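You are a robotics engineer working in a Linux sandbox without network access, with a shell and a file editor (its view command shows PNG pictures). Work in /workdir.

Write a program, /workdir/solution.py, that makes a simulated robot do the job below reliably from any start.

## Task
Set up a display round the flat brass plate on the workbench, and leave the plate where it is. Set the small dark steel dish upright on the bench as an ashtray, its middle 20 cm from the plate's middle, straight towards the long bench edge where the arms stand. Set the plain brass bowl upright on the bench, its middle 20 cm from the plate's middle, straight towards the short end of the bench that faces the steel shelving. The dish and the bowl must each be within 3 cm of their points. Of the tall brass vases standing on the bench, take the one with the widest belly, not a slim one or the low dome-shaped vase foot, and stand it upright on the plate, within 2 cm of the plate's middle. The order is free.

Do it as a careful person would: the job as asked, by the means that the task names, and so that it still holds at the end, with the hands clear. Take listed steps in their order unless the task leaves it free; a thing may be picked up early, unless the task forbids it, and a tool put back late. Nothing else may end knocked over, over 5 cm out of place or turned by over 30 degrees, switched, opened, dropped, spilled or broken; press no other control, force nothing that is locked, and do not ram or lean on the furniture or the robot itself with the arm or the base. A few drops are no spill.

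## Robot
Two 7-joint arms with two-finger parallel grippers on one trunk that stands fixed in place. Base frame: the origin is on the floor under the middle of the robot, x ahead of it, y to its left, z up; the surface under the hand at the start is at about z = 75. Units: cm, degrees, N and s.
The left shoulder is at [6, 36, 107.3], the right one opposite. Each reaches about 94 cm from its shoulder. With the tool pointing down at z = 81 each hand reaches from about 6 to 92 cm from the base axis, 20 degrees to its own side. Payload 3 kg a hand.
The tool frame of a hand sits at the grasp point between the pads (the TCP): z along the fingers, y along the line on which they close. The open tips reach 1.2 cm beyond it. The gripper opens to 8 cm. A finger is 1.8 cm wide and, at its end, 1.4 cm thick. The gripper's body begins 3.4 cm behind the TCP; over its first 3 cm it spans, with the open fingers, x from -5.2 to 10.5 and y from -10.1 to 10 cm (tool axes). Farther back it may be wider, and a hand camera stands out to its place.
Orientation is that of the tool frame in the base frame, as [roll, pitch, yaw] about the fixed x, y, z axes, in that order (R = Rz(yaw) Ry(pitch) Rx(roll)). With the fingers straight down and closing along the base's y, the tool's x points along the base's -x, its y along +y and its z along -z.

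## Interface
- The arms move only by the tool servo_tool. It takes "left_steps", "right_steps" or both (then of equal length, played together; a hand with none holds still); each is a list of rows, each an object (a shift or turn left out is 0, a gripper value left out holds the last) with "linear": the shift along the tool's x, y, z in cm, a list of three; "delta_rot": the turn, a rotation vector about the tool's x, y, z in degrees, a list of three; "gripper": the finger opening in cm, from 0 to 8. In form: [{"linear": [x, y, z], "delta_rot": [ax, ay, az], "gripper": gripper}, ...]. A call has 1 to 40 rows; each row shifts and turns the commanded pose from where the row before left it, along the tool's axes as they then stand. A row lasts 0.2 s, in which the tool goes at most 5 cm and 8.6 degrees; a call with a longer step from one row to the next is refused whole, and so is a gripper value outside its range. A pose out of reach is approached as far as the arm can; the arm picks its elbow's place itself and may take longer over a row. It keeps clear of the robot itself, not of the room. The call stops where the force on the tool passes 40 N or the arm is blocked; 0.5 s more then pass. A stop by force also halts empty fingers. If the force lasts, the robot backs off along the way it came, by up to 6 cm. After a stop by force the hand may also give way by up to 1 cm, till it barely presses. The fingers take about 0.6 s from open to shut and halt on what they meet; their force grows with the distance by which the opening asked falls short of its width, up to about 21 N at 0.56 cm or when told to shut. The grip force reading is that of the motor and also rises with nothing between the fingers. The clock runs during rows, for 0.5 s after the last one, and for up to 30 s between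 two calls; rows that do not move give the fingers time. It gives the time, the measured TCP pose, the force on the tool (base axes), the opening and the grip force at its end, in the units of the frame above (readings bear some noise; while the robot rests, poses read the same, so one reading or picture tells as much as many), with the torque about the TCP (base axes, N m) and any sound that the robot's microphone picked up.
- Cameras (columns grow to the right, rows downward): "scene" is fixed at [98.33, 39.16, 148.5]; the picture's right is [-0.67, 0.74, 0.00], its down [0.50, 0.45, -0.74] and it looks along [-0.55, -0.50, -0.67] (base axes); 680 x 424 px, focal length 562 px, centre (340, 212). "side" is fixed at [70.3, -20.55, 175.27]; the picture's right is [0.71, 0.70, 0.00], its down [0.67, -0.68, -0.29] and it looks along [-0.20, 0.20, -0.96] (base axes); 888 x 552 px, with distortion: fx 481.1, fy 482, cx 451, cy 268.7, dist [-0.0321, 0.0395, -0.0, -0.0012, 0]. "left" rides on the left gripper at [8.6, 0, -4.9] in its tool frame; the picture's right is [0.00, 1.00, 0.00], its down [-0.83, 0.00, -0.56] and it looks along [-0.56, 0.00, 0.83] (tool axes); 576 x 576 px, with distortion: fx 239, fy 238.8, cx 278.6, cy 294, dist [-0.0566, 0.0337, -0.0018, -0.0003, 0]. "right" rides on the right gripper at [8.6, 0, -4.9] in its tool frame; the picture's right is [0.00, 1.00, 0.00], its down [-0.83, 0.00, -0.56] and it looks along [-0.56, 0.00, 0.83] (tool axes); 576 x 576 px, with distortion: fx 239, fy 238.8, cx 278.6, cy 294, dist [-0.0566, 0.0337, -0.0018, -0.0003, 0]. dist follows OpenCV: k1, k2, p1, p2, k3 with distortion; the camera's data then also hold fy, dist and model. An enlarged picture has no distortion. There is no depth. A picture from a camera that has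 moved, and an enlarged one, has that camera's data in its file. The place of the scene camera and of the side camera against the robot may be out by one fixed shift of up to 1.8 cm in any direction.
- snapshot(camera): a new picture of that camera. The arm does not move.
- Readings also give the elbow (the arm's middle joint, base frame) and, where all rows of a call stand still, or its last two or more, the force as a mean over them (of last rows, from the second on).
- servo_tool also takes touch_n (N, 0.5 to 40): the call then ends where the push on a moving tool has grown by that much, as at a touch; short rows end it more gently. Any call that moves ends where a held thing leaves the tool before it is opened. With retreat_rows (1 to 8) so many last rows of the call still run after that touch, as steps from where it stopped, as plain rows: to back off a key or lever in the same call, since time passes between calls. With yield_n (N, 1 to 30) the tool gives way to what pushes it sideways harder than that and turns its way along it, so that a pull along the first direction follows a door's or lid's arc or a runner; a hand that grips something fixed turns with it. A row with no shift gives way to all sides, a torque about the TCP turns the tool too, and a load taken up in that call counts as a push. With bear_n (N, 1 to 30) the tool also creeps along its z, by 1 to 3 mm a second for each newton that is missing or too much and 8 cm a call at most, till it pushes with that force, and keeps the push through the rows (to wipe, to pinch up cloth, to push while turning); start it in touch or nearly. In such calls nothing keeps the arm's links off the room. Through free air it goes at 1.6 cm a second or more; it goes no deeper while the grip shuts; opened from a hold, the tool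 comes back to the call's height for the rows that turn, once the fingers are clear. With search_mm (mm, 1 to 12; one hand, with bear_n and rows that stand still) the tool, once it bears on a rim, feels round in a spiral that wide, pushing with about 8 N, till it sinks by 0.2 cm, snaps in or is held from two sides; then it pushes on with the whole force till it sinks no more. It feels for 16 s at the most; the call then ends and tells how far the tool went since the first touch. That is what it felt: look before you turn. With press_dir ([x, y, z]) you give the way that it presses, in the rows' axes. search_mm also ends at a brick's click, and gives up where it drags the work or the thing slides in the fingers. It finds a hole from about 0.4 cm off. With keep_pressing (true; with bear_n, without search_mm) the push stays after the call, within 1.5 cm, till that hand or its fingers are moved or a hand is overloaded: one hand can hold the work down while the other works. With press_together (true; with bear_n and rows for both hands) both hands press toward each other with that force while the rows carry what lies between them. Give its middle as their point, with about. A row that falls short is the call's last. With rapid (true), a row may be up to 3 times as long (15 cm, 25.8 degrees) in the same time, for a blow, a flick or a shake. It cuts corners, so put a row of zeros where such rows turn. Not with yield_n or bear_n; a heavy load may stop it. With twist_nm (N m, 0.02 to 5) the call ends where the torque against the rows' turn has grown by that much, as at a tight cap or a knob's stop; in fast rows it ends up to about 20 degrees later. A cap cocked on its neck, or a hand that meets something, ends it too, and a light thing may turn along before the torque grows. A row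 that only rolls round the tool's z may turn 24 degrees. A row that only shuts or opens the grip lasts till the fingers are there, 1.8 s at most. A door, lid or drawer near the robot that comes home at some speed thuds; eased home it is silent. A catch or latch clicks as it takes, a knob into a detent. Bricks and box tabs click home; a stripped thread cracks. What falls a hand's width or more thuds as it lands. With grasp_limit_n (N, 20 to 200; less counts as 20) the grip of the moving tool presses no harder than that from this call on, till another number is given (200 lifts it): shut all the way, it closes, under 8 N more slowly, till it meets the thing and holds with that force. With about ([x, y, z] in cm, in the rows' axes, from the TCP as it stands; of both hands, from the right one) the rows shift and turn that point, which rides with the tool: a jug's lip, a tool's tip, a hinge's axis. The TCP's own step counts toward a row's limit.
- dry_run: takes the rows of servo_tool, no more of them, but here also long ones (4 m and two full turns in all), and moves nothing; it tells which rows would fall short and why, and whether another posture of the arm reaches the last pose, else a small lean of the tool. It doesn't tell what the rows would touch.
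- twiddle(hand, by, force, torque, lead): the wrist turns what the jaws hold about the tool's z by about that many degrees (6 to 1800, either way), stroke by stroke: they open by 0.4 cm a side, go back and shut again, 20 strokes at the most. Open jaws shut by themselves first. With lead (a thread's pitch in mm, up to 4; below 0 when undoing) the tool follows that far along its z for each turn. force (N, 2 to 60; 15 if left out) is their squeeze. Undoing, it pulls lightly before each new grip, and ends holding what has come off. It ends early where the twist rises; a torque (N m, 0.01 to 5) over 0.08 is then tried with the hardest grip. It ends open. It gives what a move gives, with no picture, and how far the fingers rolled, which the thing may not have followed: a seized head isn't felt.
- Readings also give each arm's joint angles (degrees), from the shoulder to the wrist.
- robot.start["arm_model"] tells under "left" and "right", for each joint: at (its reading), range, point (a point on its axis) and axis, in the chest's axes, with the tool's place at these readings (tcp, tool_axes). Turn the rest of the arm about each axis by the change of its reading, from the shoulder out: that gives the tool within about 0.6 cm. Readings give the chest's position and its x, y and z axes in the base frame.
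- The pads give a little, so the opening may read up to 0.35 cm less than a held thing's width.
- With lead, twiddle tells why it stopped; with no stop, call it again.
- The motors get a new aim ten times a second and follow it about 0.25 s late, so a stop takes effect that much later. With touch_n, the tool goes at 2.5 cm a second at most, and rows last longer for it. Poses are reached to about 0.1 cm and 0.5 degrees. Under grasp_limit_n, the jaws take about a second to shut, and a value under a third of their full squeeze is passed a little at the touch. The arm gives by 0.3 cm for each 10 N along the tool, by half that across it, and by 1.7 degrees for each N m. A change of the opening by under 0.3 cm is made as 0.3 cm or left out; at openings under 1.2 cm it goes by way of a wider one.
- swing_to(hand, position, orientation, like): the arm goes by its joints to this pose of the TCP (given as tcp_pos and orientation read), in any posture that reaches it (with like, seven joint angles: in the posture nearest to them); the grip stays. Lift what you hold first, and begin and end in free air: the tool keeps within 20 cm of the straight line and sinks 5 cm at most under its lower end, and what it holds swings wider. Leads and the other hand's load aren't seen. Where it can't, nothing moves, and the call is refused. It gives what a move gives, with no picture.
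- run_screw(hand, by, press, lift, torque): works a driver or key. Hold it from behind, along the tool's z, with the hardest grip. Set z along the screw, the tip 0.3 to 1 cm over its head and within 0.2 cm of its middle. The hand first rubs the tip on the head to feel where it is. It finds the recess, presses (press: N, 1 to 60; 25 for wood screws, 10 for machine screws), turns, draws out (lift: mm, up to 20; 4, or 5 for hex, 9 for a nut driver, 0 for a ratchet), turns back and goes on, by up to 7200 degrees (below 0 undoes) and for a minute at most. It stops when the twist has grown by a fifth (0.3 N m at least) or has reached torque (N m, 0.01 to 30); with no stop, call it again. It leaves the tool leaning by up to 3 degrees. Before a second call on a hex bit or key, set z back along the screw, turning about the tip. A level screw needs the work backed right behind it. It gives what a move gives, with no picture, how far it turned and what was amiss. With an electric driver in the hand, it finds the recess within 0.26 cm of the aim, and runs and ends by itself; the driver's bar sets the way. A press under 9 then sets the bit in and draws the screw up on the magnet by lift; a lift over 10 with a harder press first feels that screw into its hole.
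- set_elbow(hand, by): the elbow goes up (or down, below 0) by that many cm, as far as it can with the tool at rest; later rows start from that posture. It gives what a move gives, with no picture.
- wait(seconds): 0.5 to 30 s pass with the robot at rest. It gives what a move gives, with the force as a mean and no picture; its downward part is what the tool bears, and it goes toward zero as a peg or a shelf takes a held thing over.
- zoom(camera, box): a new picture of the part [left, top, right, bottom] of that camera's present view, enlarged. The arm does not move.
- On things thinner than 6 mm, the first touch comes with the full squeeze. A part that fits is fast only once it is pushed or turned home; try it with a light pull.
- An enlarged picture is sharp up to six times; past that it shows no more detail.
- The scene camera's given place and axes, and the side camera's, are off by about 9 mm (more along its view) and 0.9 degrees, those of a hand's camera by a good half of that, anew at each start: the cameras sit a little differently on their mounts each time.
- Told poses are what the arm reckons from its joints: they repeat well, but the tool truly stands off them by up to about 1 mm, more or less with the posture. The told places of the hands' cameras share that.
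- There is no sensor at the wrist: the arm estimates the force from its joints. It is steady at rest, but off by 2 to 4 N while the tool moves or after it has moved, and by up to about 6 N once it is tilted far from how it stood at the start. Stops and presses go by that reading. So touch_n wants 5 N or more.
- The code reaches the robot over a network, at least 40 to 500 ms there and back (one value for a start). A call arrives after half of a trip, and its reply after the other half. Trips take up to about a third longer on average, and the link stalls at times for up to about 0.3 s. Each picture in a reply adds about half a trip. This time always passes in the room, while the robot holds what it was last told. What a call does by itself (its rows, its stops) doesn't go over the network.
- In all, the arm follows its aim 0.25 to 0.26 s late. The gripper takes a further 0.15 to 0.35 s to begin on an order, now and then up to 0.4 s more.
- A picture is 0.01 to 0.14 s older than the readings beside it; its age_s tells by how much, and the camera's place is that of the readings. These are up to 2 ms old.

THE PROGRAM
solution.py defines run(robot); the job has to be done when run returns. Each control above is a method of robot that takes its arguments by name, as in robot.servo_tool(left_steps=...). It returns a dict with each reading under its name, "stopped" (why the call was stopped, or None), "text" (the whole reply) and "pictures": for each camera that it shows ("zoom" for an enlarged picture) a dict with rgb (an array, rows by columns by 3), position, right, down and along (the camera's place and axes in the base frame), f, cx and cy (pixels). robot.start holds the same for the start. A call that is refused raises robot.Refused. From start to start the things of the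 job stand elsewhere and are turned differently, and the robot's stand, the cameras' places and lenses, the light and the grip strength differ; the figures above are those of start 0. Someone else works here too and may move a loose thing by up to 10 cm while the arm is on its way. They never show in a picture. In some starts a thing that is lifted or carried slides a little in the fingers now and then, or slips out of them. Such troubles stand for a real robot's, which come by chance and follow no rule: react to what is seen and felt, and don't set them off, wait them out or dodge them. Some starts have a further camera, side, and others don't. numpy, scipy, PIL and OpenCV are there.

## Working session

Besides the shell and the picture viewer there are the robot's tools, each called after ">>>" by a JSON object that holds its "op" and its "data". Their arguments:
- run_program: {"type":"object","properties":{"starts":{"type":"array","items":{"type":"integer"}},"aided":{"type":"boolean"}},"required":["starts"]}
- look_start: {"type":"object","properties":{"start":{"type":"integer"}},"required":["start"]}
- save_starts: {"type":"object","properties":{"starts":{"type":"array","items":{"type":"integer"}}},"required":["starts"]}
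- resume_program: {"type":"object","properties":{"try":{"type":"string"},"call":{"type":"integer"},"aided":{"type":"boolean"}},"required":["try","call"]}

Start 0 reads:
t: 0.0
left_tcp_pos: [51.62, 16.11, 107.85]
left_orientation: [-180.0, -0.1, 179.9]
left_ft_force: [0.0, 0.0, 0.0]
left_torque: [0.0, 0.0, 0.0]
left_gripper_width: 8.01
left_grasp_force: 0.1
left_joint angles: [18.1, -8.8, 5.2, 127.5, 0.9, 61.3, 22.8]
left_elbow: [8.87, 34.3, 139.8]
right_tcp_pos: [57.29, -23.78, 112.33]
right_orientation: [-180.0, 0.0, -180.0]
right_ft_force: [0.0, 0.0, 0.0]
right_torque: [0.0, 0.0, 0.0]
right_gripper_width: 8.01
right_grasp_force: 0.1
right_joint angles: [8.4, -5.4, 4.8, 117.1, 0.5, 68.4, 13.0]
right_elbow: [11.0, -34.6, 139.51]
chest position: [0.01, -0.0, 107.3]
chest axes: [[1.0, -0.0002, 0.0], [0.0002, 1.0, 0.0], [0.0, 0.0, 1.0]]
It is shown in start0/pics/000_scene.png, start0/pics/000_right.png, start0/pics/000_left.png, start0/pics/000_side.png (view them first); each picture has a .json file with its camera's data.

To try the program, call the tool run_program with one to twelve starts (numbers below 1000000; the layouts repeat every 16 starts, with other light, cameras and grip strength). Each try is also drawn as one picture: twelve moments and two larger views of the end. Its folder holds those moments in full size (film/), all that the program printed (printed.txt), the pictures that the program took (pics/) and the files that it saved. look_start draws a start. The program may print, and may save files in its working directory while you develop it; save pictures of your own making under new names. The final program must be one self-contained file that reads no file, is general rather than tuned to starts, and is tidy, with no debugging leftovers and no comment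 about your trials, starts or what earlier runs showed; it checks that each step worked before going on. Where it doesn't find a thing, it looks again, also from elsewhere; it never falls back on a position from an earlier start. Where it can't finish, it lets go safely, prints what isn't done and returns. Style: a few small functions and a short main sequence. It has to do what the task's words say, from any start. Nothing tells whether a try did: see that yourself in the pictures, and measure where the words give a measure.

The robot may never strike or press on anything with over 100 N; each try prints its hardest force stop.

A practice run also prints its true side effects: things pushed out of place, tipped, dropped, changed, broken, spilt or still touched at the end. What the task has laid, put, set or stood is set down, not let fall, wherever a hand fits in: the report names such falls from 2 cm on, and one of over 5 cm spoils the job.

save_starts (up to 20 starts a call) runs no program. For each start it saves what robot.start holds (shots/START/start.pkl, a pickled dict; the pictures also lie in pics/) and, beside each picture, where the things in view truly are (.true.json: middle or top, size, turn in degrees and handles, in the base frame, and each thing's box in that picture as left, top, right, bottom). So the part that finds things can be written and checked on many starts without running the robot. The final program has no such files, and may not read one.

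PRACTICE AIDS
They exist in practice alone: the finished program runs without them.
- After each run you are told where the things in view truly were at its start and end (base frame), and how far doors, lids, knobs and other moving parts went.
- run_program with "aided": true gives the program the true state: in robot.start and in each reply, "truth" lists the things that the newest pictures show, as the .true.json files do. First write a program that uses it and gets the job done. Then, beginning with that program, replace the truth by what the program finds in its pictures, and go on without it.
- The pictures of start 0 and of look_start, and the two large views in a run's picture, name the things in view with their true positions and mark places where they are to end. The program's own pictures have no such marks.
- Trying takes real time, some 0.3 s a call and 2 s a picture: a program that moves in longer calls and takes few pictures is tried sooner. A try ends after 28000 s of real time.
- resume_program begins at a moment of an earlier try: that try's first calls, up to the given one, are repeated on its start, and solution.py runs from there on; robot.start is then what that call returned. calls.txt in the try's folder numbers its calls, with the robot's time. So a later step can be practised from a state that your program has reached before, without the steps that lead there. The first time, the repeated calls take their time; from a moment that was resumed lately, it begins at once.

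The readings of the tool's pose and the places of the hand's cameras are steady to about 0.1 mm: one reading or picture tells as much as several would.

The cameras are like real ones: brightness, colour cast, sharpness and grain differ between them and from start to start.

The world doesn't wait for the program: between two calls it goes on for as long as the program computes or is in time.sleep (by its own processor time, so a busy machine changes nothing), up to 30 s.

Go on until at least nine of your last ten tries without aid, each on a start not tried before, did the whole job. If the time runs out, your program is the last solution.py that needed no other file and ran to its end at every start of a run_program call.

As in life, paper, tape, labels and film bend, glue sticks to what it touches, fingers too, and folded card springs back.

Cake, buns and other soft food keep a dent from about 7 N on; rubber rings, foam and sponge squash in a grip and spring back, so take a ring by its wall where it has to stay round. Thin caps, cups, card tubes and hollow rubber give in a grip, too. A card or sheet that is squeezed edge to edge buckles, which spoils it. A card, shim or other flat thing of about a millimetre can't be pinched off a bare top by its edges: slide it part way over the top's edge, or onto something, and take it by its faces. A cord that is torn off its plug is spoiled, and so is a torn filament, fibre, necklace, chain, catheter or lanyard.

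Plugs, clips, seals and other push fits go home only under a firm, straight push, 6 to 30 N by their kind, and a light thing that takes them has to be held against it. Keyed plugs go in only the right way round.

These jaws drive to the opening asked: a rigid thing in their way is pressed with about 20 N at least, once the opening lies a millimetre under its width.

```bash
cd /workdir && ls -laR . | head -50 && for f in start0/pics/*.json; do echo $f; cat $f; echo; done; nproc; python3 -c "import cv2, scipy, numpy; print(cv2.__version__, scipy.__version__, numpy.__version__)"; pip list 2>/dev/null
```

```text
.:
total 16
drwxr-xr-x  4 agent agent 4096 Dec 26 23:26 .
drwxr-xr-x 22 root  root  4096 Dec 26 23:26 ..
drwxr-xr-x  2 agent agent 4096 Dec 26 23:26 pics
drwxr-xr-x  3 agent agent 4096 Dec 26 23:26 start0

./pics:
total 8
drwxr-xr-x 2 agent agent 4096 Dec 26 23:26 .
drwxr-xr-x 4 agent agent 4096 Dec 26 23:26 ..

./start0:
total 12
drwxr-xr-x 3 agent agent 4096 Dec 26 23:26 .
drwxr-xr-x 4 agent agent 4096 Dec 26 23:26 ..
drwxr-xr-x 2 agent agent 4096 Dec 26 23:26 pics

./start0/pics:
total 2124
drwxr-xr-x 2 agent agent   4096 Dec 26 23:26 .
drwxr-xr-x 3 agent agent   4096 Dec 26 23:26 ..
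-rw-r--r-- 1 agent agent    273 Jan  1  1970 000_left.json
-rw-r--r-- 1 agent agent 388466 Jan  1  1970 000_left.png
-rw-r--r-- 1 agent agent    272 Jan  1  1970 000_right.json
-rw-r--r-- 1 agent agent 551000 Jan  1  1970 000_right.png
-rw-r--r-- 1 agent agent    195 Jan  1  1970 000_scene.json
-rw-r--r-- 1 agent agent 491054 Jan  1  1970 000_scene.png
-rw-r--r-- 1 agent agent    271 Jan  1  1970 000_side.json
-rw-r--r-- 1 agent agent 713390 Jan  1  1970 000_side.png
start0/pics/000_left.json
{"position": [43.12, 16.09, 112.67], "right": [0.0008, 1.0, 0.0002], "down": [0.8286, -0.0008, 0.5598], "along": [0.5598, -0.0003, -0.8286], "f": 239.0, "cx": 278.6, "cy": 294.0, "fy": 238.8, "dist": [-0.0566, 0.0337, -0.0018, -0.0003, 0], "model": "radial", "age_s": 0.02}
start0/pics/000_right.json
{"position": [48.7, -23.87, 117.28], "right": [-0.0, 1.0, -0.0002], "down": [0.8283, 0.0001, 0.5603], "along": [0.5603, -0.0003, -0.8283], "f": 239.0, "cx": 278.6, "cy": 294.0, "fy": 238.8, "dist": [-0.0566, 0.0337, -0.0018, -0.0003, 0], "model": "radial", "age_s": 0.037}
start0/pics/000_scene.json
{"position": [98.33, 39.16, 148.5], "right": [-0.6741, 0.7387, 0.0], "down": [0.4965, 0.4531, -0.7405], "along": [-0.5469, -0.4991, -0.6721], "f": 561.5, "cx": 340.0, "cy": 212.0, "age_s": 0.061}
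start0/pics/000_side.json
{"position": [70.3, -20.55, 175.27], "right": [0.7146, 0.6995, 0.0], "down": [0.6704, -0.6849, -0.2855], "along": [-0.1997, 0.204, -0.9584], "f": 481.1, "cx": 451.0, "cy": 268.7, "fy": 482.0, "dist": [-0.0321, 0.0395, -0.0, -0.0012, 0], "model": "radial", "age_s": 0.087}
2
4.12.0 1.16.1 2.3.5
```

View /workdir/start0/pics/000_scene.png

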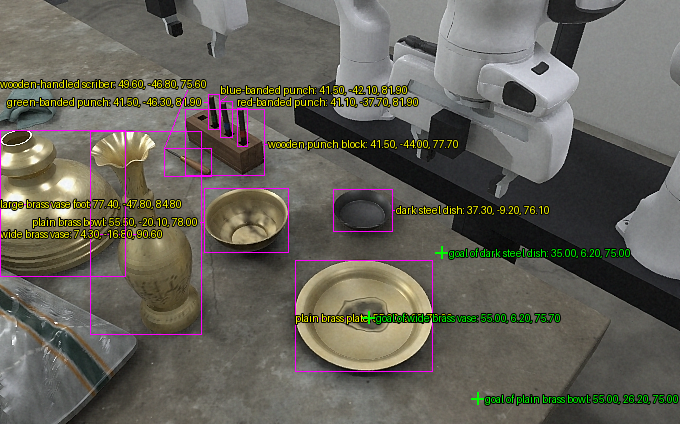

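View /workdir/start0/pics/000_side.png

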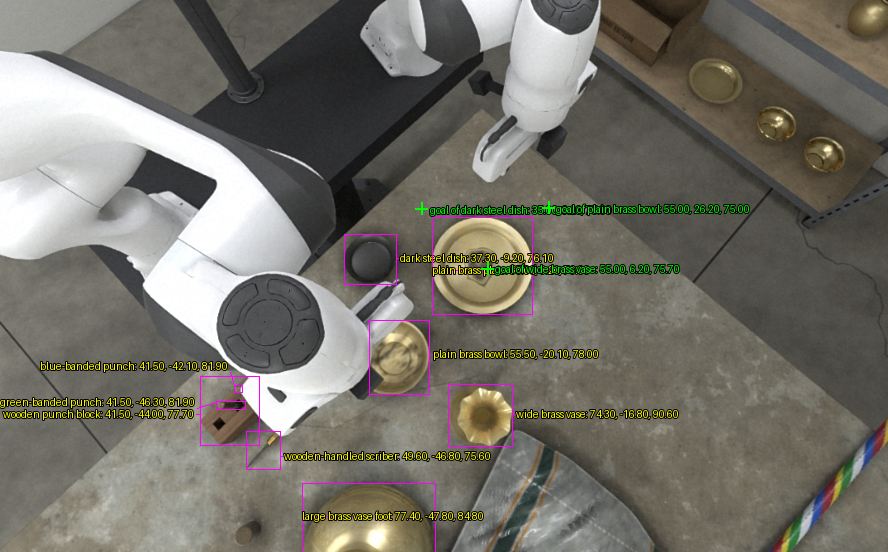

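View /workdir/start0/pics/000_left.png

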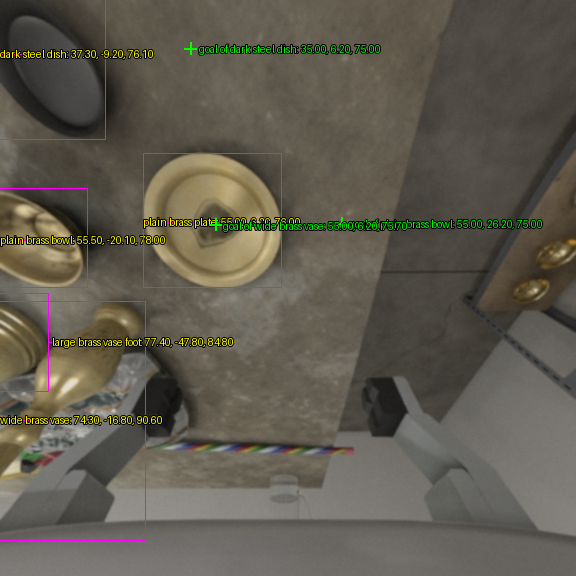

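View /workdir/start0/pics/000_right.png

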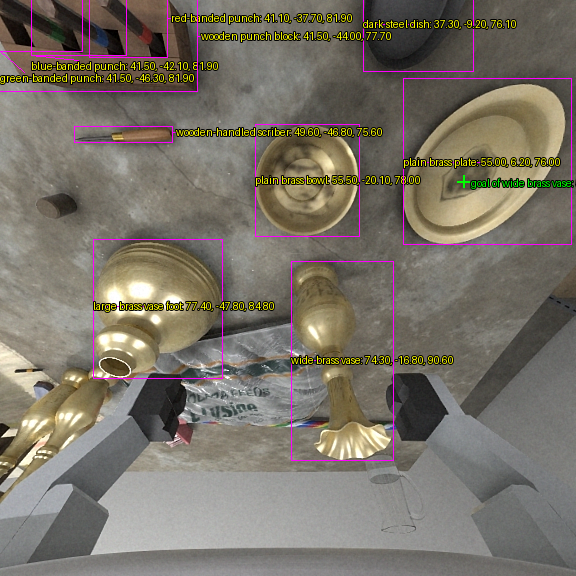

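>>> {"op": "save_starts", "data": {"starts": [0,1,2,3,4,5,6,7,8,9,10,11,12,13,14,15,16,17,18,19]}}

```text
shots/0: start.pkl, pics/000_scene.true.json, pics/000_right.true.json, pics/000_left.true.json, pics/000_side.true.json
shots/1: start.pkl, pics/000_scene.true.json, pics/000_right.true.json, pics/000_left.true.json, pics/000_side.true.json
shots/2: start.pkl, pics/000_scene.true.json, pics/000_right.true.json, pics/000_left.true.json, pics/000_side.true.json
shots/3: start.pkl, pics/000_scene.true.json, pics/000_right.true.json, pics/000_left.true.json, pics/000_side.true.json
shots/4: start.pkl, pics/000_scene.true.json, pics/000_right.true.json, pics/000_left.true.json, pics/000_side.true.json
shots/5: start.pkl, pics/000_scene.true.json, pics/000_right.true.json, pics/000_left.true.json, pics/000_side.true.json
shots/6: start.pkl, pics/000_scene.true.json, pics/000_right.true.json, pics/000_left.true.json, pics/000_side.true.json
shots/7: start.pkl, pics/000_scene.true.json, pics/000_right.true.json, pics/000_left.true.json, pics/000_side.true.json
shots/8: start.pkl, pics/000_scene.true.json, pics/000_right.true.json, pics/000_left.true.json, pics/000_side.true.json
shots/9: start.pkl, pics/000_scene.true.json, pics/000_right.true.json, pics/000_left.true.json, pics/000_side.true.json
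shots/10: start.pkl, pics/000_scene.true.json, pics/000_right.true.json, pics/000_left.true.json, pics/000_side.true.json
shots/11: start.pkl, pics/000_scene.true.json, pics/000_right.true.json, pics/000_left.true.json, pics/000_side.true.json
shots/12: start.pkl, pics/000_scene.true.json, pics/000_right.true.json, pics/000_left.true.json, pics/000_side.true.json
shots/13: start.pkl, pics/000_scene.true.json, pics/000_right.true.json, pics/000_left.true.json, pics/000_side.true.json
shots/14: start.pkl, pics/000_scene.true.json, pics/000_right.true.json, pics/000_left.true.json, pics/000_side.true.json
shots/15: start.pkl, pics/000_scene.true.json, pics/000_right.true.json, pics/000_left.true.json, pics/000_side.true.json
shots/16: start.pkl, pics/000_scene.true.json, pics/000_right.true.json, pics/000_left.true.json, pics/000_side.true.json
shots/17: start.pkl, pics/000_scene.true.json, pics/000_right.true.json, pics/000_left.true.json, pics/000_side.true.json
shots/18: start.pkl, pics/000_scene.true.json, pics/000_right.true.json, pics/000_left.true.json, pics/000_side.true.json
shots/19: start.pkl, pics/000_scene.true.json, pics/000_right.true.json, pics/000_left.true.json, pics/000_side.true.json
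```

```bash
cd /workdir && ls -R shots/0 shots/1; cat shots/0/pics/000_right.true.json; echo; cat shots/0/pics/000_scene.true.json; python3 - <<'E'
import pickle
s=pickle.load(open('shots/0/start.pkl','rb'))
for k,v in s.items():
    if k=='pictures':
        for c,p in v.items():
            print(c,{a:(b.shape if hasattr(b,'shape') and a=='rgb' else b) for a,b in p.items()})
    else: print(k,v)
E
```

```text
shots/0:
pics
start.pkl

shots/0/pics:
000_left.json
000_left.png
000_left.true.json
000_right.json
000_right.png
000_right.true.json
000_scene.json
000_scene.png
000_scene.true.json
000_side.json
000_side.png
000_side.true.json

shots/1:
pics
start.pkl

shots/1/pics:
000_left.json
000_left.png
000_left.true.json
000_right.json
000_right.png
000_right.true.json
000_scene.json
000_scene.png
000_scene.true.json
000_side.json
000_side.png
000_side.true.json
{"time_s": 0.0, "things": [{"name": "dark steel dish", "centre": [37.3, -9.2, 76.1], "size": [10.8, 10.5, 2.3], "yaw": -96.0, "tilt": 0, "foot_top_z": [75.0, 77.3], "box": [363, -19, 473, 71]}, {"name": "workbench left end", "top": [47.0, -2.0, 75.0], "size": [60.0, 28.0], "yaw": -90.0}, {"name": "plain brass bowl", "centre": [55.5, -20.1, 78.0], "size": [14.4, 13.7, 6.0], "yaw": -99.0, "tilt": 0, "foot_top_z": [75.0, 81.0], "box": [255, 124, 359, 236]}, {"name": "wide brass vase", "centre": [74.3, -16.8, 90.6], "size": [10.0, 9.5, 31.3], "yaw": 146.0, "tilt": 0, "foot_top_z": [75.0, 106.3], "box": [291, 261, 393, 460]}, {"name": "plain brass plate", "centre": [55.0, 6.2, 76.0], "size": [21.0, 20.0, 2.1], "yaw": -90.0, "tilt": 0, "foot_top_z": [75.0, 77.1], "box": [403, 78, 571, 244]}, {"name": "red-banded punch", "centre": [41.1, -37.7, 81.9], "size": [11.5, 1.2, 1.2], "yaw": 45.0, "tilt": 95, "foot_top_z": [76.1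, 87.7], "box": [89, -19, 167, 57]}, {"name": "blue-banded punch", "centre": [41.5, -42.1, 81.9], "size": [11.5, 1.2, 1.2], "yaw": 88.0, "tilt": 94, "foot_top_z": [76.2, 87.7], "box": [31, -15, 126, 55]}, {"name": "green-banded punch", "centre": [41.5, -46.3, 81.9], "size": [11.5, 1.2, 1.2], "yaw": 143.0, "tilt": 90, "foot_top_z": [76.2, 87.7], "box": [-33, -29, 82, 51]}, {"name": "wooden-handled scriber", "centre": [49.6, -46.8, 75.6], "size": [14.5, 1.6, 1.6], "yaw": -87.0, "tilt": 17, "foot_top_z": [74.3, 76.9], "box": [74, 126, 172, 142]}, {"name": "wooden punch block", "centre": [41.5, -44.0, 77.7], "size": [18.0, 6.0, 5.5], "yaw": -90.0, "tilt": 0, "foot_top_z": [75.0, 80.5], "box": [-50, -40, 197, 91]}, {"name": "large brass vase foot", "centre": [77.4, -47.8, 84.8], "size": [23.8, 23.8, 19.6], "yaw": -70.0, "tilt": 0, "foot_top_z": [75.0, 94.6], "box": [93, 239, 222, 378]}]}
{"time_s": 0.0, "things": [{"name": "dark steel dish", "centre": [37.3, -9.2, 76.1], "size": [10.8, 10.5, 2.3], "yaw": -96.0, "tilt": 0, "foot_top_z": [75.0, 77.3], "box": [333, 189, 392, 231]}, {"name": "workbench left end", "top": [47.0, -2.0, 75.0], "size": [60.0, 28.0], "yaw": -90.0}, {"name": "plain brass bowl", "centre": [55.5, -20.1, 78.0], "size": [14.4, 13.7, 6.0], "yaw": -99.0, "tilt": 0, "foot_top_z": [75.0, 81.0], "box": [204, 188, 288, 252]}, {"name": "wide brass vase", "centre": [74.3, -16.8, 90.6], "size": [10.0, 9.5, 31.3], "yaw": 146.0, "tilt": 0, "foot_top_z": [75.0, 106.3], "box": [90, 131, 201, 334]}, {"name": "plain brass plate", "centre": [55.0, 6.2, 76.0], "size": [21.0, 20.0, 2.1], "yaw": -90.0, "tilt": 0, "foot_top_z": [75.0, 77.1], "box": [295, 260, 432, 371]}, {"name": "red-banded punch", "centre": [41.1, -37.7, 81.9], "size": [11.5, 1.2, 1.2], "yaw": 45.0, "tilt":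 95, "foot_top_z": [76.1, 87.7], "box": [237, 108, 247, 146]}, {"name": "blue-banded punch", "centre": [41.5, -42.1, 81.9], "size": [11.5, 1.2, 1.2], "yaw": 88.0, "tilt": 94, "foot_top_z": [76.2, 87.7], "box": [220, 101, 232, 137]}, {"name": "green-banded punch", "centre": [41.5, -46.3, 81.9], "size": [11.5, 1.2, 1.2], "yaw": 143.0, "tilt": 90, "foot_top_z": [76.2, 87.7], "box": [208, 94, 219, 129]}, {"name": "wooden-handled scriber", "centre": [49.6, -46.8, 75.6], "size": [14.5, 1.6, 1.6], "yaw": -87.0, "tilt": 17, "foot_top_z": [74.3, 76.9], "box": [164, 148, 211, 176]}, {"name": "wooden punch block", "centre": [41.5, -44.0, 77.7], "size": [18.0, 6.0, 5.5], "yaw": -90.0, "tilt": 0, "foot_top_z": [75.0, 80.5], "box": [185, 109, 264, 175]}, {"name": "large brass vase foot", "centre": [77.4, -47.8, 84.8], "size": [23.8, 23.8, 19.6], "yaw": -70.0, "tilt": 0, "foot_top_z": [75.0, 94.6], "box": [0, 130, 125, 276]}]}stopped None
text t: 0.0
left_tcp_pos: [51.62, 16.11, 107.85]
left_orientation: [-180.0, -0.1, 179.9]
left_ft_force: [0.0, 0.0, 0.0]
left_torque: [0.0, 0.0, 0.0]
left_gripper_width: 8.01
left_grasp_force: 0.1
left_joint angles: [18.1, -8.8, 5.2, 127.5, 0.9, 61.3, 22.8]
left_elbow: [8.87, 34.3, 139.8]
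right_tcp_pos: [57.29, -23.78, 112.33]
right_orientation: [-180.0, 0.0, -180.0]
right_ft_force: [0.0, 0.0, 0.0]
right_torque: [0.0, 0.0, 0.0]
right_gripper_width: 8.01
right_grasp_force: 0.1
right_joint angles: [8.4, -5.4, 4.8, 117.1, 0.5, 68.4, 13.0]
right_elbow: [11.0, -34.6, 139.51]
chest position: [0.01, -0.0, 107.3]
chest axes: [[1.0, -0.0002, 0.0], [0.0002, 1.0, 0.0], [0.0, 0.0, 1.0]]
t 0.0
left_tcp_pos [51.62, 16.11, 107.85]
left_orientation [-180.0, -0.1, 179.9]
left_ft_force [0.0, 0.0, 0.0]
left_torque [0.0, 0.0, 0.0]
left_gripper_width 8.01
left_grasp_force 0.1
left_joint angles [18.1, -8.8, 5.2, 127.5, 0.9, 61.3, 22.8]
left_elbow [8.87, 34.3, 139.8]
right_tcp_pos [57.29, -23.78, 112.33]
right_orientation [-180.0, 0.0, -180.0]
right_ft_force [0.0, 0.0, 0.0]
right_torque [0.0, 0.0, 0.0]
right_gripper_width 8.01
right_grasp_force 0.1
right_joint angles [8.4, -5.4, 4.8, 117.1, 0.5, 68.4, 13.0]
right_elbow [11.0, -34.6, 139.51]
chest position [0.01, -0.0, 107.3]
chest axes [[1.0, -0.0002, 0.0], [0.0002, 1.0, 0.0], [0.0, 0.0, 1.0]]
scene {'position': array([ 98.33,  39.16, 148.5 ]), 'right': array([-0.6741,  0.7387,  0.    ]), 'down': array([ 0.4965,  0.4531, -0.7405]), 'along': array([-0.5469, -0.4991, -0.6721]), 'f': 561.5, 'cx': 340.0, 'cy': 212.0, 'age_s': 0.061, 'rgb': (424, 680, 3)}
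right {'position': array([ 48.7 , -23.87, 117.28]), 'right': array([-0.e+00,  1.e+00, -2.e-04]), 'down': array([8.283e-01, 1.000e-04, 5.603e-01]), 'along': array([ 5.603e-01, -3.000e-04, -8.283e-01]), 'f': 239.0, 'cx': 278.6, 'cy': 294.0, 'fy': 238.8, 'dist': array([-0.0566,  0.0337, -0.0018, -0.0003,  0.    ]), 'model': 'radial', 'age_s': 0.037, 'rgb': (576, 576, 3)}
left {'position': array([ 43.12,  16.09, 112.67]), 'right': array([8.e-04, 1.e+00, 2.e-04]), 'down': array([ 8.286e-01, -8.000e-04,  5.598e-01]), 'along': array([ 5.598e-01, -3.000e-04, -8.286e-01]), 'f': 239.0, 'cx': 278.6, 'cy': 294.0, 'fy': 238.8, 'dist': array([-0.0566,  0.0337, -0.0018, -0.0003,  0.    ]), 'model': 'radial', 'age_s': 0.02, 'rgb': (576, 576, 3)}
side {'position': array([ 70.3 , -20.55, 175.27]), 'right': array([0.7146, 0.6995, 0.    ]), 'down': array([ 0.6704, -0.6849, -0.2855]), 'along': array([-0.1997,  0.204 , -0.9584]), 'f': 481.1, 'cx': 451.0, 'cy': 268.7, 'fy': 482.0, 'dist': array([-0.0321,  0.0395, -0.    , -0.0012,  0.    ]), 'model': 'radial', 'age_s': 0.087, 'rgb': (552, 888, 3)}
arm_model {'left': {'at': [18.14, -8.79, 5.19, 127.49, 0.89, 61.32, 22.8], 'range': [[-164.0, 164.0], [-99.0, 99.0], [-164.0, 164.0], [6.0, 174.0], [-164.0, 164.0], [-33.0, 179.0], [-209.0, 119.0]], 'point': [[6.0, 36.0, 0.0], [6.0, 36.0, 0.0], [1.41, 37.5, 31.23], [8.89, 34.27, 32.48], [43.53, 19.54, 21.26], [43.53, 19.54, 21.26], [51.63, 16.13, 10.55]], 'axis': [[0.0, 0.0, -1.0], [0.3113, 0.9503, 0.0], [0.1452, -0.0476, -0.9883], [0.395, 0.9186, 0.0138], [-0.8081, 0.3403, 0.4808], [0.3882, 0.9216, 0.0002], [0.0009, -0.0006, 1.0]], 'slides': [False, False, False, False, False, False, False], 'tcp': [51.62, 16.14, 0.55], 'tool_axes': [[-1.0, 0.0008, 0.0009], [0.0008, 1.0, 0.0006], [-0.0009, 0.0006, -1.0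]]}, 'right': {'at': [8.39, -5.44, 4.85, 117.07, 0.5, 68.38, 13.03], 'range': [[-164.0, 164.0], [-99.0, 99.0], [-164.0, 164.0], [6.0, 174.0], [-164.0, 164.0], [-33.0, 179.0], [-209.0, 119.0]], 'point': [[6.0, -36.0, 0.0], [6.0, -36.0, 0.0], [3.03, -36.44, 31.46], [11.03, -34.55, 32.24], [48.75, -25.75, 25.74], [48.75, -25.75, 25.74], [57.32, -23.76, 15.04]], 'axis': [[0.0, 0.0, 1.0], [-0.1459, 0.9893, 0.0], [-0.0938, -0.0138, 0.9955], [-0.2286, 0.9735, -0.008], [0.9055, 0.2096, -0.3689], [-0.2255, 0.9742, 0.0001], [-0.0004, 0.0, -1.0]], 'slides': [False, False, False, False, False, False, False], 'tcp': [57.31, -23.77, 5.04], 'tool_axes': [[-1.0, 0.0, 0.0004], [0.0, 1.0, 0.0], [-0.0004, 0.0, -1.0]]}}
```

```bash
cd /workdir && python3 - <<'E'
import pickle,json,glob,numpy as np,cv2
for i in range(20):
    s=pickle.load(open(f'shots/{i}/start.pkl','rb'))
    th={}
    for f in glob.glob(f'shots/{i}/pics/*.true.json'):
        for t in json.load(open(f))['things']: th[t['name']]=t
    print('---',i,list(s['pictures']),s['left_tcp_pos'],s['right_tcp_pos'],s['left_orientation'],s['right_orientation'],s['chest position'], s['pictures']['scene']['position'], s['pictures']['scene']['f'], s['pictures']['left']['f'],s['pictures']['left']['rgb'].shape)
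    for n,t in sorted(th.items()):
        if 'punch' in n and 'block' not in n: continue
        print('   ',n,t.get('centre',t.get('top')),t['size'],t['yaw'],t.get('foot_top_z'))
E
```

```text
--- 0 ['scene', 'right', 'left', 'side'] [51.62, 16.11, 107.85] [57.29, -23.78, 112.33] [-180.0, -0.1, 179.9] [-180.0, 0.0, -180.0] [0.01, -0.0, 107.3] [ 98.33  39.16 148.5 ] 561.5 239.0 (576, 576, 3)
    dark steel dish [37.3, -9.2, 76.1] [10.8, 10.5, 2.3] -96.0 [75.0, 77.3]
    large brass vase foot [77.4, -47.8, 84.8] [23.8, 23.8, 19.6] -70.0 [75.0, 94.6]
    plain brass bowl [55.5, -20.1, 78.0] [14.4, 13.7, 6.0] -99.0 [75.0, 81.0]
    plain brass plate [55.0, 6.2, 76.0] [21.0, 20.0, 2.1] -90.0 [75.0, 77.1]
    wide brass vase [74.3, -16.8, 90.6] [10.0, 9.5, 31.3] 146.0 [75.0, 106.3]
    wooden punch block [41.5, -44.0, 77.7] [18.0, 6.0, 5.5] -90.0 [75.0, 80.5]
    wooden-handled scriber [49.6, -46.8, 75.6] [14.5, 1.6, 1.6] -87.0 [74.3, 76.9]
    workbench left end [47.0, -2.0, 75.0] [60.0, 28.0] -90.0 None
--- 1 ['scene', 'right', 'left', 'side'] [56.87, 13.97, 112.04] [45.97, -28.6, 114.7] [-180.0, 0.0, -180.0] [-180.0, 0.0, -180.0] [-0.01, 0.01, 107.28] [  8.53 -62.37 146.42] 559.6 239.0 (576, 576, 3)
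    dark steel dish [41.1, -4.8, 76.1] [10.8, 10.5, 2.3] 162.0 [75.0, 77.3]
    plain brass bowl [46.9, -27.4, 78.0] [14.4, 13.7, 6.0] -171.0 [75.0, 81.0]
    plain brass plate [64.4, 1.2, 76.0] [21.0, 20.0, 2.1] -90.0 [75.0, 77.1]
    wide brass vase [80.8, -27.3, 90.6] [10.0, 9.5, 31.3] 2.0 [75.0, 106.3]
    wooden punch block [46.5, -49.0, 77.7] [18.0, 6.0, 5.5] -90.0 [75.0, 80.5]
    wooden-handled scriber [54.6, -51.8, 75.6] [14.5, 1.6, 1.6] -87.0 [74.3, 76.9]
    workbench left end [52.0, -7.0, 75.0] [60.0, 28.0] -90.0 None
--- 2 ['scene', 'right', 'left', 'side'] [62.5, 19.73, 109.77] [49.53, -20.77, 106.66] [-180.0, 0.0, 180.0] [-179.9, -0.1, -179.9] [-0.01, -0.01, 107.3] [120.27  -7.72 136.94] 550.5 239.0 (576, 576, 3)
    dark steel dish [41.0, -13.0, 76.1] [10.8, 10.5, 2.3] -90.0 [75.0, 77.3]
    plain brass bowl [52.0, -24.0, 78.0] [14.4, 13.7, 6.0] -90.0 [75.0, 81.0]
    plain brass plate [63.0, 7.0, 76.0] [21.0, 20.0, 2.1] -90.0 [75.0, 77.1]
    wide brass vase [72.1, -15.5, 90.6] [10.0, 9.5, 31.3] -15.0 [75.0, 106.3]
    wooden punch block [46.5, -44.0, 77.7] [18.0, 6.0, 5.5] -90.0 [75.0, 80.5]
    wooden-handled scriber [54.6, -46.8, 75.6] [14.5, 1.6, 1.6] -87.0 [74.3, 76.9]
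    workbench left end [52.0, -2.0, 75.0] [60.0, 28.0] -90.0 None
--- 3 ['scene', 'right', 'left', 'side'] [59.07, 26.89, 107.3] [52.41, -25.49, 109.91] [-180.0, 0.0, 179.9] [180.0, 0.0, 180.0] [-0.0, -0.0, 107.31] [109.26 -31.9  140.13] 475.6 239.0 (576, 576, 3)
    dark steel dish [40.7, -15.7, 76.1] [10.8, 10.5, 2.3] -2.0 [75.0, 77.3]
    plain brass bowl [57.7, -17.9, 78.0] [14.4, 13.7, 6.0] -83.0 [75.0, 81.0]
    plain brass plate [62.6, 11.6, 76.0] [21.0, 20.0, 2.1] -90.0 [75.0, 77.1]
    wide brass vase [74.0, -10.4, 90.6] [10.0, 9.5, 31.3] -163.0 [75.0, 106.3]
    wooden punch block [46.5, -39.0, 77.7] [18.0, 6.0, 5.5] -90.0 [75.0, 80.5]
    wooden-handled scriber [54.6, -41.8, 75.6] [14.5, 1.6, 1.6] -87.0 [74.3, 76.9]
    workbench left end [52.0, 3.0, 75.0] [60.0, 28.0] -90.0 None
--- 4 ['scene', 'right', 'left', 'side'] [60.15, 19.97, 108.5] [55.1, -36.21, 114.98] [-180.0, 0.1, -180.0] [-180.0, 0.0, 179.8] [0.0, 0.0, 107.31] [106.82   7.46 154.36] 582.5 239.0 (576, 576, 3)
    dark steel dish [37.6, -15.6, 76.1] [10.8, 10.5, 2.3] -180.0 [75.0, 77.3]
    plain brass bowl [52.0, -24.0, 78.0] [14.4, 13.7, 6.0] -90.0 [75.0, 81.0]
    plain brass plate [60.4, -4.3, 76.0] [21.0, 20.0, 2.1] -90.0 [75.0, 77.1]
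    wide brass vase [74.7, -22.9, 90.6] [10.0, 9.5, 31.3] 175.0 [75.0, 106.3]
    wooden punch block [46.5, -44.0, 77.7] [18.0, 6.0, 5.5] -90.0 [75.0, 80.5]
    wooden-handled scriber [54.6, -46.8, 75.6] [14.5, 1.6, 1.6] -87.0 [74.3, 76.9]
    workbench left end [52.0, -2.0, 75.0] [60.0, 28.0] -90.0 None
--- 5 ['scene', 'right', 'left', 'side'] [48.19, 22.52, 109.96] [54.61, -18.96, 116.77] [180.0, 0.0, -180.0] [-180.0, 0.0, 179.9] [0.01, 0.0, 107.3] [ 86.72  44.61 156.17] 446.3 239.0 (576, 576, 3)
    dark steel dish [47.2, 3.3, 76.1] [10.8, 10.5, 2.3] 48.0 [75.0, 77.3]
    plain brass bowl [46.8, -21.8, 78.0] [14.4, 13.7, 6.0] 100.0 [75.0, 81.0]
    plain brass plate [70.5, 6.0, 76.0] [21.0, 20.0, 2.1] -90.0 [75.0, 77.1]
    wide brass vase [79.0, -13.2, 90.6] [10.0, 9.5, 31.3] -28.0 [75.0, 106.3]
    workbench left end [57.0, -2.0, 75.0] [60.0, 28.0] -90.0 None
--- 6 ['scene', 'right', 'left', 'side'] [48.54, 24.3, 107.45] [63.91, -16.44, 111.71] [180.0, 0.0, 180.0] [-180.0, 0.0, -180.0] [0.0, 0.01, 107.3] [135.37 -39.34 174.37] 582.5 239.0 (576, 576, 3)
    dark steel dish [43.8, 13.5, 76.1] [10.8, 10.5, 2.3] 48.0 [75.0, 77.3]
    plain brass bowl [45.5, -8.6, 78.0] [14.4, 13.7, 6.0] 90.0 [75.0, 81.0]
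    plain brass plate [68.5, 9.9, 76.0] [21.0, 20.0, 2.1] -90.0 [75.0, 77.1]
    wide brass vase [80.9, -17.0, 90.6] [10.0, 9.5, 31.3] -161.0 [75.0, 106.3]
    wooden punch block [51.5, -39.0, 77.7] [18.0, 6.0, 5.5] -90.0 [75.0, 80.5]
    wooden-handled scriber [59.6, -41.8, 75.6] [14.5, 1.6, 1.6] -87.0 [74.3, 76.9]
    workbench left end [57.0, 3.0, 75.0] [60.0, 28.0] -90.0 None
--- 7 ['scene', 'right', 'left', 'side'] [56.6, 15.79, 113.03] [53.21, -22.7, 108.03] [180.0, -0.1, 179.9] [180.0, 0.0, -180.0] [-0.01, -0.01, 107.31] [ 95.04  20.77 157.51] 540.1 239.0 (576, 576, 3)
    dark steel dish [34.8, -2.5, 76.1] [10.8, 10.5, 2.3] 156.0 [75.0, 77.3]
    large brass vase foot [77.4, -47.8, 84.8] [23.8, 23.8, 19.6] -70.0 [75.0, 94.6]
    plain brass bowl [47.0, -24.0, 78.0] [14.4, 13.7, 6.0] -90.0 [75.0, 81.0]
    plain brass plate [58.2, 0.2, 76.0] [21.0, 20.0, 2.1] -90.0 [75.0, 77.1]
    wide brass vase [72.2, -18.7, 90.6] [10.0, 9.5, 31.3] 180.0 [75.0, 106.3]
    wooden punch block [41.5, -44.0, 77.7] [18.0, 6.0, 5.5] -90.0 [75.0, 80.5]
    wooden-handled scriber [49.6, -46.8, 75.6] [14.5, 1.6, 1.6] -87.0 [74.3, 76.9]
    workbench left end [47.0, -2.0, 75.0] [60.0, 28.0] -90.0 None
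--- 8 ['scene', 'right', 'left', 'side'] [58.67, 9.76, 111.06] [54.33, -34.24, 110.09] [-180.0, 0.0, -180.0] [-180.0, 0.0, -180.0] [0.01, 0.01, 107.28] [116.2  -82.95 157.23] 582.5 239.0 (576, 576, 3)
    dark steel dish [37.7, -27.8, 76.1] [10.8, 10.5, 2.3] 3.0 [75.0, 77.3]
    plain brass bowl [56.0, -30.7, 78.0] [14.4, 13.7, 6.0] -83.0 [75.0, 81.0]
    plain brass plate [59.9, 1.8, 76.0] [21.0, 20.0, 2.1] -90.0 [75.0, 77.1]
    wide brass vase [73.8, -24.5, 90.6] [10.0, 9.5, 31.3] -33.0 [75.0, 106.3]
    wooden punch block [46.5, -49.0, 77.7] [18.0, 6.0, 5.5] -90.0 [75.0, 80.5]
    wooden-handled scriber [54.6, -51.8, 75.6] [14.5, 1.6, 1.6] -87.0 [74.3, 76.9]
    workbench left end [52.0, -7.0, 75.0] [60.0, 28.0] -90.0 None
--- 9 ['scene', 'right', 'left', 'side'] [59.77, 17.56, 111.67] [45.53, -26.56, 109.3] [-180.0, 0.0, -180.0] [179.9, 0.0, 179.9] [0.03, -0.01, 107.3] [117.39  29.18 186.55] 582.5 239.0 (576, 576, 3)
    dark steel dish [43.2, -11.1, 76.1] [10.8, 10.5, 2.3] -92.0 [75.0, 77.3]
    plain brass bowl [57.3, -20.2, 78.0] [14.4, 13.7, 6.0] 86.0 [75.0, 81.0]
    plain brass plate [63.5, 5.9, 76.0] [21.0, 20.0, 2.1] -90.0 [75.0, 77.1]
    wide brass vase [72.1, -17.0, 90.6] [10.0, 9.5, 31.3] -86.0 [75.0, 106.3]
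    wooden punch block [46.5, -44.0, 77.7] [18.0, 6.0, 5.5] -90.0 [75.0, 80.5]
    wooden-handled scriber [54.6, -46.8, 75.6] [14.5, 1.6, 1.6] -87.0 [74.3, 76.9]
    workbench left end [52.0, -2.0, 75.0] [60.0, 28.0] -90.0 None
--- 10 ['scene', 'right', 'left', 'side'] [52.17, 27.51, 110.44] [63.03, -22.15, 108.22] [180.0, 0.0, 179.9] [179.9, 0.1, 179.9] [-0.0, 0.0, 107.3] [105.97  25.4  156.3 ] 520.8 239.0 (576, 576, 3)
    dark steel dish [48.5, 13.7, 76.1] [10.8, 10.5, 2.3] 60.0 [75.0, 77.3]
    large brass vase foot [87.4, -42.8, 84.8] [23.8, 23.8, 19.6] -70.0 [75.0, 94.6]
    plain brass bowl [57.0, -19.0, 78.0] [14.4, 13.7, 6.0] -90.0 [75.0, 81.0]
    plain brass plate [70.6, 3.7, 76.0] [21.0, 20.0, 2.1] -90.0 [75.0, 77.1]
    wide brass vase [76.5, -16.3, 90.6] [10.0, 9.5, 31.3] 58.0 [75.0, 106.3]
    wooden punch block [51.5, -39.0, 77.7] [18.0, 6.0, 5.5] -90.0 [75.0, 80.5]
    wooden-handled scriber [59.6, -41.8, 75.6] [14.5, 1.6, 1.6] -87.0 [74.3, 76.9]
    workbench left end [57.0, 3.0, 75.0] [60.0, 28.0] -90.0 None
--- 11 ['scene', 'right', 'left', 'side'] [52.16, 24.96, 106.1] [58.51, -21.02, 109.09] [180.0, 0.0, -180.0] [180.0, 0.0, 179.9] [-0.01, 0.01, 107.3] [ 92.54  -5.94 162.1 ] 510.1 239.0 (576, 576, 3)
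    dark steel dish [32.7, -1.0, 76.1] [10.8, 10.5, 2.3] -82.0 [75.0, 77.3]
    large brass vase foot [77.4, -47.8, 84.8] [23.8, 23.8, 19.6] -70.0 [75.0, 94.6]
    plain brass bowl [47.0, -24.0, 78.0] [14.4, 13.7, 6.0] -90.0 [75.0, 81.0]
    plain brass plate [56.7, 4.0, 76.0] [21.0, 20.0, 2.1] -90.0 [75.0, 77.1]
    wide brass vase [62.6, -15.9, 90.6] [10.0, 9.5, 31.3] 137.0 [75.0, 106.3]
    wooden punch block [41.5, -44.0, 77.7] [18.0, 6.0, 5.5] -90.0 [75.0, 80.5]
    wooden-handled scriber [49.6, -46.8, 75.6] [14.5, 1.6, 1.6] -87.0 [74.3, 76.9]
    workbench left end [47.0, -2.0, 75.0] [60.0, 28.0] -90.0 None
--- 12 ['scene', 'right', 'left', 'side'] [59.28, 26.87, 112.02] [47.16, -21.74, 106.93] [-179.9, 0.0, -180.0] [180.0, 0.0, -180.0] [0.0, 0.01, 107.3] [109.91  25.16 153.71] 542.9 239.0 (576, 576, 3)
    dark steel dish [37.7, -19.7, 76.1] [10.8, 10.5, 2.3] -175.0 [75.0, 77.3]
    plain brass bowl [52.0, -19.0, 78.0] [14.4, 13.7, 6.0] -90.0 [75.0, 81.0]
    plain brass plate [62.1, 12.6, 76.0] [21.0, 20.0, 2.1] -90.0 [75.0, 77.1]
    wide brass vase [80.2, -14.6, 90.6] [10.0, 9.5, 31.3] -96.0 [75.0, 106.3]
    wooden punch block [46.5, -39.0, 77.7] [18.0, 6.0, 5.5] -90.0 [75.0, 80.5]
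    wooden-handled scriber [54.6, -41.8, 75.6] [14.5, 1.6, 1.6] -87.0 [74.3, 76.9]
    workbench left end [52.0, 3.0, 75.0] [60.0, 28.0] -90.0 None
--- 13 ['scene', 'right', 'left', 'side'] [50.98, 16.63, 110.54] [63.9, -25.75, 116.7] [180.0, 0.0, -180.0] [-179.9, 0.1, -180.0] [-0.0, 0.0, 107.3] [102.38  48.05 188.35] 582.5 239.0 (576, 576, 3)
    dark steel dish [40.1, 0.4, 76.1] [10.8, 10.5, 2.3] -112.0 [75.0, 77.3]
    plain brass bowl [52.0, -24.0, 78.0] [14.4, 13.7, 6.0] -90.0 [75.0, 81.0]
    plain brass plate [63.6, 5.3, 76.0] [21.0, 20.0, 2.1] -90.0 [75.0, 77.1]
    wide brass vase [67.0, -16.0, 90.6] [10.0, 9.5, 31.3] -120.0 [75.0, 106.3]
    workbench left end [52.0, -2.0, 75.0] [60.0, 28.0] -90.0 None
--- 14 ['scene', 'right', 'left', 'side'] [59.28, 8.91, 116.55] [44.23, -37.04, 111.31] [180.0, 0.0, 180.0] [-180.0, 0.0, 179.9] [-0.0, 0.0, 107.3] [ 96.68  47.85 148.79] 578.8 239.0 (576, 576, 3)
    dark steel dish [38.1, -5.8, 76.1] [10.8, 10.5, 2.3] -172.0 [75.0, 77.3]
    plain brass bowl [52.0, -29.0, 78.0] [14.4, 13.7, 6.0] -90.0 [75.0, 81.0]
    plain brass plate [65.6, -10.0, 76.0] [21.0, 20.0, 2.1] -90.0 [75.0, 77.1]
    wide brass vase [78.7, -29.5, 90.6] [10.0, 9.5, 31.3] -146.0 [75.0, 106.3]
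    wooden punch block [46.5, -49.0, 77.7] [18.0, 6.0, 5.5] -90.0 [75.0, 80.5]
    wooden-handled scriber [54.6, -51.8, 75.6] [14.5, 1.6, 1.6] -87.0 [74.3, 76.9]
    workbench left end [52.0, -7.0, 75.0] [60.0, 28.0] -90.0 None
--- 15 ['scene', 'right', 'left', 'side'] [61.48, 32.41, 112.48] [55.21, -23.24, 109.63] [180.0, -0.1, 180.0] [-180.0, -0.1, 180.0] [-0.02, -0.01, 107.3] [ 12.95  69.19 136.18] 446.4 239.0 (576, 576, 3)
    dark steel dish [40.9, 12.5, 76.1] [10.8, 10.5, 2.3] 8.0 [75.0, 77.3]
    large brass vase foot [77.4, -42.8, 84.8] [23.8, 23.8, 19.6] -70.0 [75.0, 94.6]
    plain brass bowl [39.1, -17.9, 78.0] [14.4, 13.7, 6.0] -79.0 [75.0, 81.0]
    plain brass plate [60.3, 2.5, 76.0] [21.0, 20.0, 2.1] -90.0 [75.0, 77.1]
    wide brass vase [70.1, -16.9, 90.6] [10.0, 9.5, 31.3] -73.0 [75.0, 106.3]
    wooden punch block [41.5, -39.0, 77.7] [18.0, 6.0, 5.5] -90.0 [75.0, 80.5]
    wooden-handled scriber [49.6, -41.8, 75.6] [14.5, 1.6, 1.6] -87.0 [74.3, 76.9]
    workbench left end [47.0, 3.0, 75.0] [60.0, 28.0] -90.0 None
--- 16 ['scene', 'right', 'left', 'side'] [58.77, 16.72, 110.27] [46.85, -25.81, 113.24] [180.0, 0.0, 180.0] [180.0, 0.0, 180.0] [0.02, -0.01, 107.29] [116.1    1.65 143.24] 582.5 239.0 (576, 576, 3)
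    dark steel dish [37.3, -9.2, 76.1] [10.8, 10.5, 2.3] -96.0 [75.0, 77.3]
    plain brass bowl [55.5, -20.1, 78.0] [14.4, 13.7, 6.0] -99.0 [75.0, 81.0]
    plain brass plate [55.0, 6.2, 76.0] [21.0, 20.0, 2.1] -90.0 [75.0, 77.1]
    wide brass vase [74.3, -16.8, 90.6] [10.0, 9.5, 31.3] 146.0 [75.0, 106.3]
    wooden punch block [41.5, -44.0, 77.7] [18.0, 6.0, 5.5] -90.0 [75.0, 80.5]
    wooden-handled scriber [49.6, -46.8, 75.6] [14.5, 1.6, 1.6] -87.0 [74.3, 76.9]
    workbench left end [47.0, -2.0, 75.0] [60.0, 28.0] -90.0 None
--- 17 ['scene', 'right', 'left', 'side'] [65.64, 13.78, 109.29] [61.41, -29.03, 116.17] [-180.0, -0.1, 179.9] [180.0, 0.0, -180.0] [0.01, 0.01, 107.31] [124.04   0.43 142.92] 582.5 239.0 (576, 576, 3)
    dark steel dish [41.1, -4.8, 76.1] [10.8, 10.5, 2.3] 162.0 [75.0, 77.3]
    plain brass bowl [46.9, -27.4, 78.0] [14.4, 13.7, 6.0] -171.0 [75.0, 81.0]
    plain brass plate [64.4, 1.2, 76.0] [21.0, 20.0, 2.1] -90.0 [75.0, 77.1]
    wide brass vase [80.8, -27.3, 90.6] [10.0, 9.5, 31.3] 2.0 [75.0, 106.3]
    workbench left end [52.0, -7.0, 75.0] [60.0, 28.0] -90.0 None
--- 18 ['scene', 'right', 'left', 'side'] [59.48, 19.06, 110.11] [65.13, -25.05, 108.35] [-180.0, 0.0, 180.0] [-180.0, 0.0, 180.0] [-0.0, -0.01, 107.3] [ 35.62 -71.96 140.1 ] 518.0 239.0 (576, 576, 3)
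    dark steel dish [41.0, -13.0, 76.1] [10.8, 10.5, 2.3] -90.0 [75.0, 77.3]
    large brass vase foot [82.4, -47.8, 84.8] [23.8, 23.8, 19.6] -70.0 [75.0, 94.6]
    plain brass bowl [52.0, -24.0, 78.0] [14.4, 13.7, 6.0] -90.0 [75.0, 81.0]
    plain brass plate [63.0, 7.0, 76.0] [21.0, 20.0, 2.1] -90.0 [75.0, 77.1]
    wide brass vase [72.1, -15.5, 90.6] [10.0, 9.5, 31.3] -15.0 [75.0, 106.3]
    wooden punch block [46.5, -44.0, 77.7] [18.0, 6.0, 5.5] -90.0 [75.0, 80.5]
    wooden-handled scriber [54.6, -46.8, 75.6] [14.5, 1.6, 1.6] -87.0 [74.3, 76.9]
    workbench left end [52.0, -2.0, 75.0] [60.0, 28.0] -90.0 None
--- 19 ['scene', 'right', 'left', 'side'] [50.61, 19.63, 116.12] [56.48, -23.69, 108.14] [180.0, 0.0, 180.0] [180.0, 0.0, 180.0] [0.0, -0.0, 107.28] [ 94.86  36.06 156.35] 486.5 239.0 (576, 576, 3)
    brown felt dauber [64.0, -55.0, 77.1] [3.2, 3.2, 4.2] -90.0 [75.0, 79.2]
    dark steel dish [40.7, -15.7, 76.1] [10.8, 10.5, 2.3] -2.0 [75.0, 77.3]
    large brass vase foot [82.4, -42.8, 84.8] [23.8, 23.8, 19.6] -70.0 [75.0, 94.6]
    plain brass bowl [57.7, -17.9, 78.0] [14.4, 13.7, 6.0] -83.0 [75.0, 81.0]
    plain brass plate [62.6, 11.6, 76.0] [21.0, 20.0, 2.1] -90.0 [75.0, 77.1]
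    wide brass vase [74.0, -10.4, 90.6] [10.0, 9.5, 31.3] -163.0 [75.0, 106.3]
    wooden punch block [46.5, -39.0, 77.7] [18.0, 6.0, 5.5] -90.0 [75.0, 80.5]
    wooden-handled scriber [54.6, -41.8, 75.6] [14.5, 1.6, 1.6] -87.0 [74.3, 76.9]
    workbench left end [52.0, 3.0, 75.0] [60.0, 28.0] -90.0 None
```

```bash
cd /workdir && mkdir -p v && python3 - <<'E'
import pickle,json,glob,numpy as np,cv2
for cam,cols,sc in (('scene',3,0.9),('right',4,0.8),('left',4,0.8)):
    ims=[]
    for i in range(16):
        s=pickle.load(open(f'shots/{i}/start.pkl','rb'))
        im=s['pictures'][cam]['rgb'][:,:,::-1].copy()
        cv2.putText(im,str(i),(10,30),0,1,(0,255,0),2)
        ims.append(cv2.resize(im,None,fx=sc,fy=sc,interpolation=cv2.INTER_AREA))
    while len(ims)%cols: ims.append(ims[0]*0)
    cv2.imwrite(f'v/all_{cam}.png',np.vstack([np.hstack(ims[j:j+cols]) for j in range(0,len(ims),cols)]))
E
```

```text
(no output)
```

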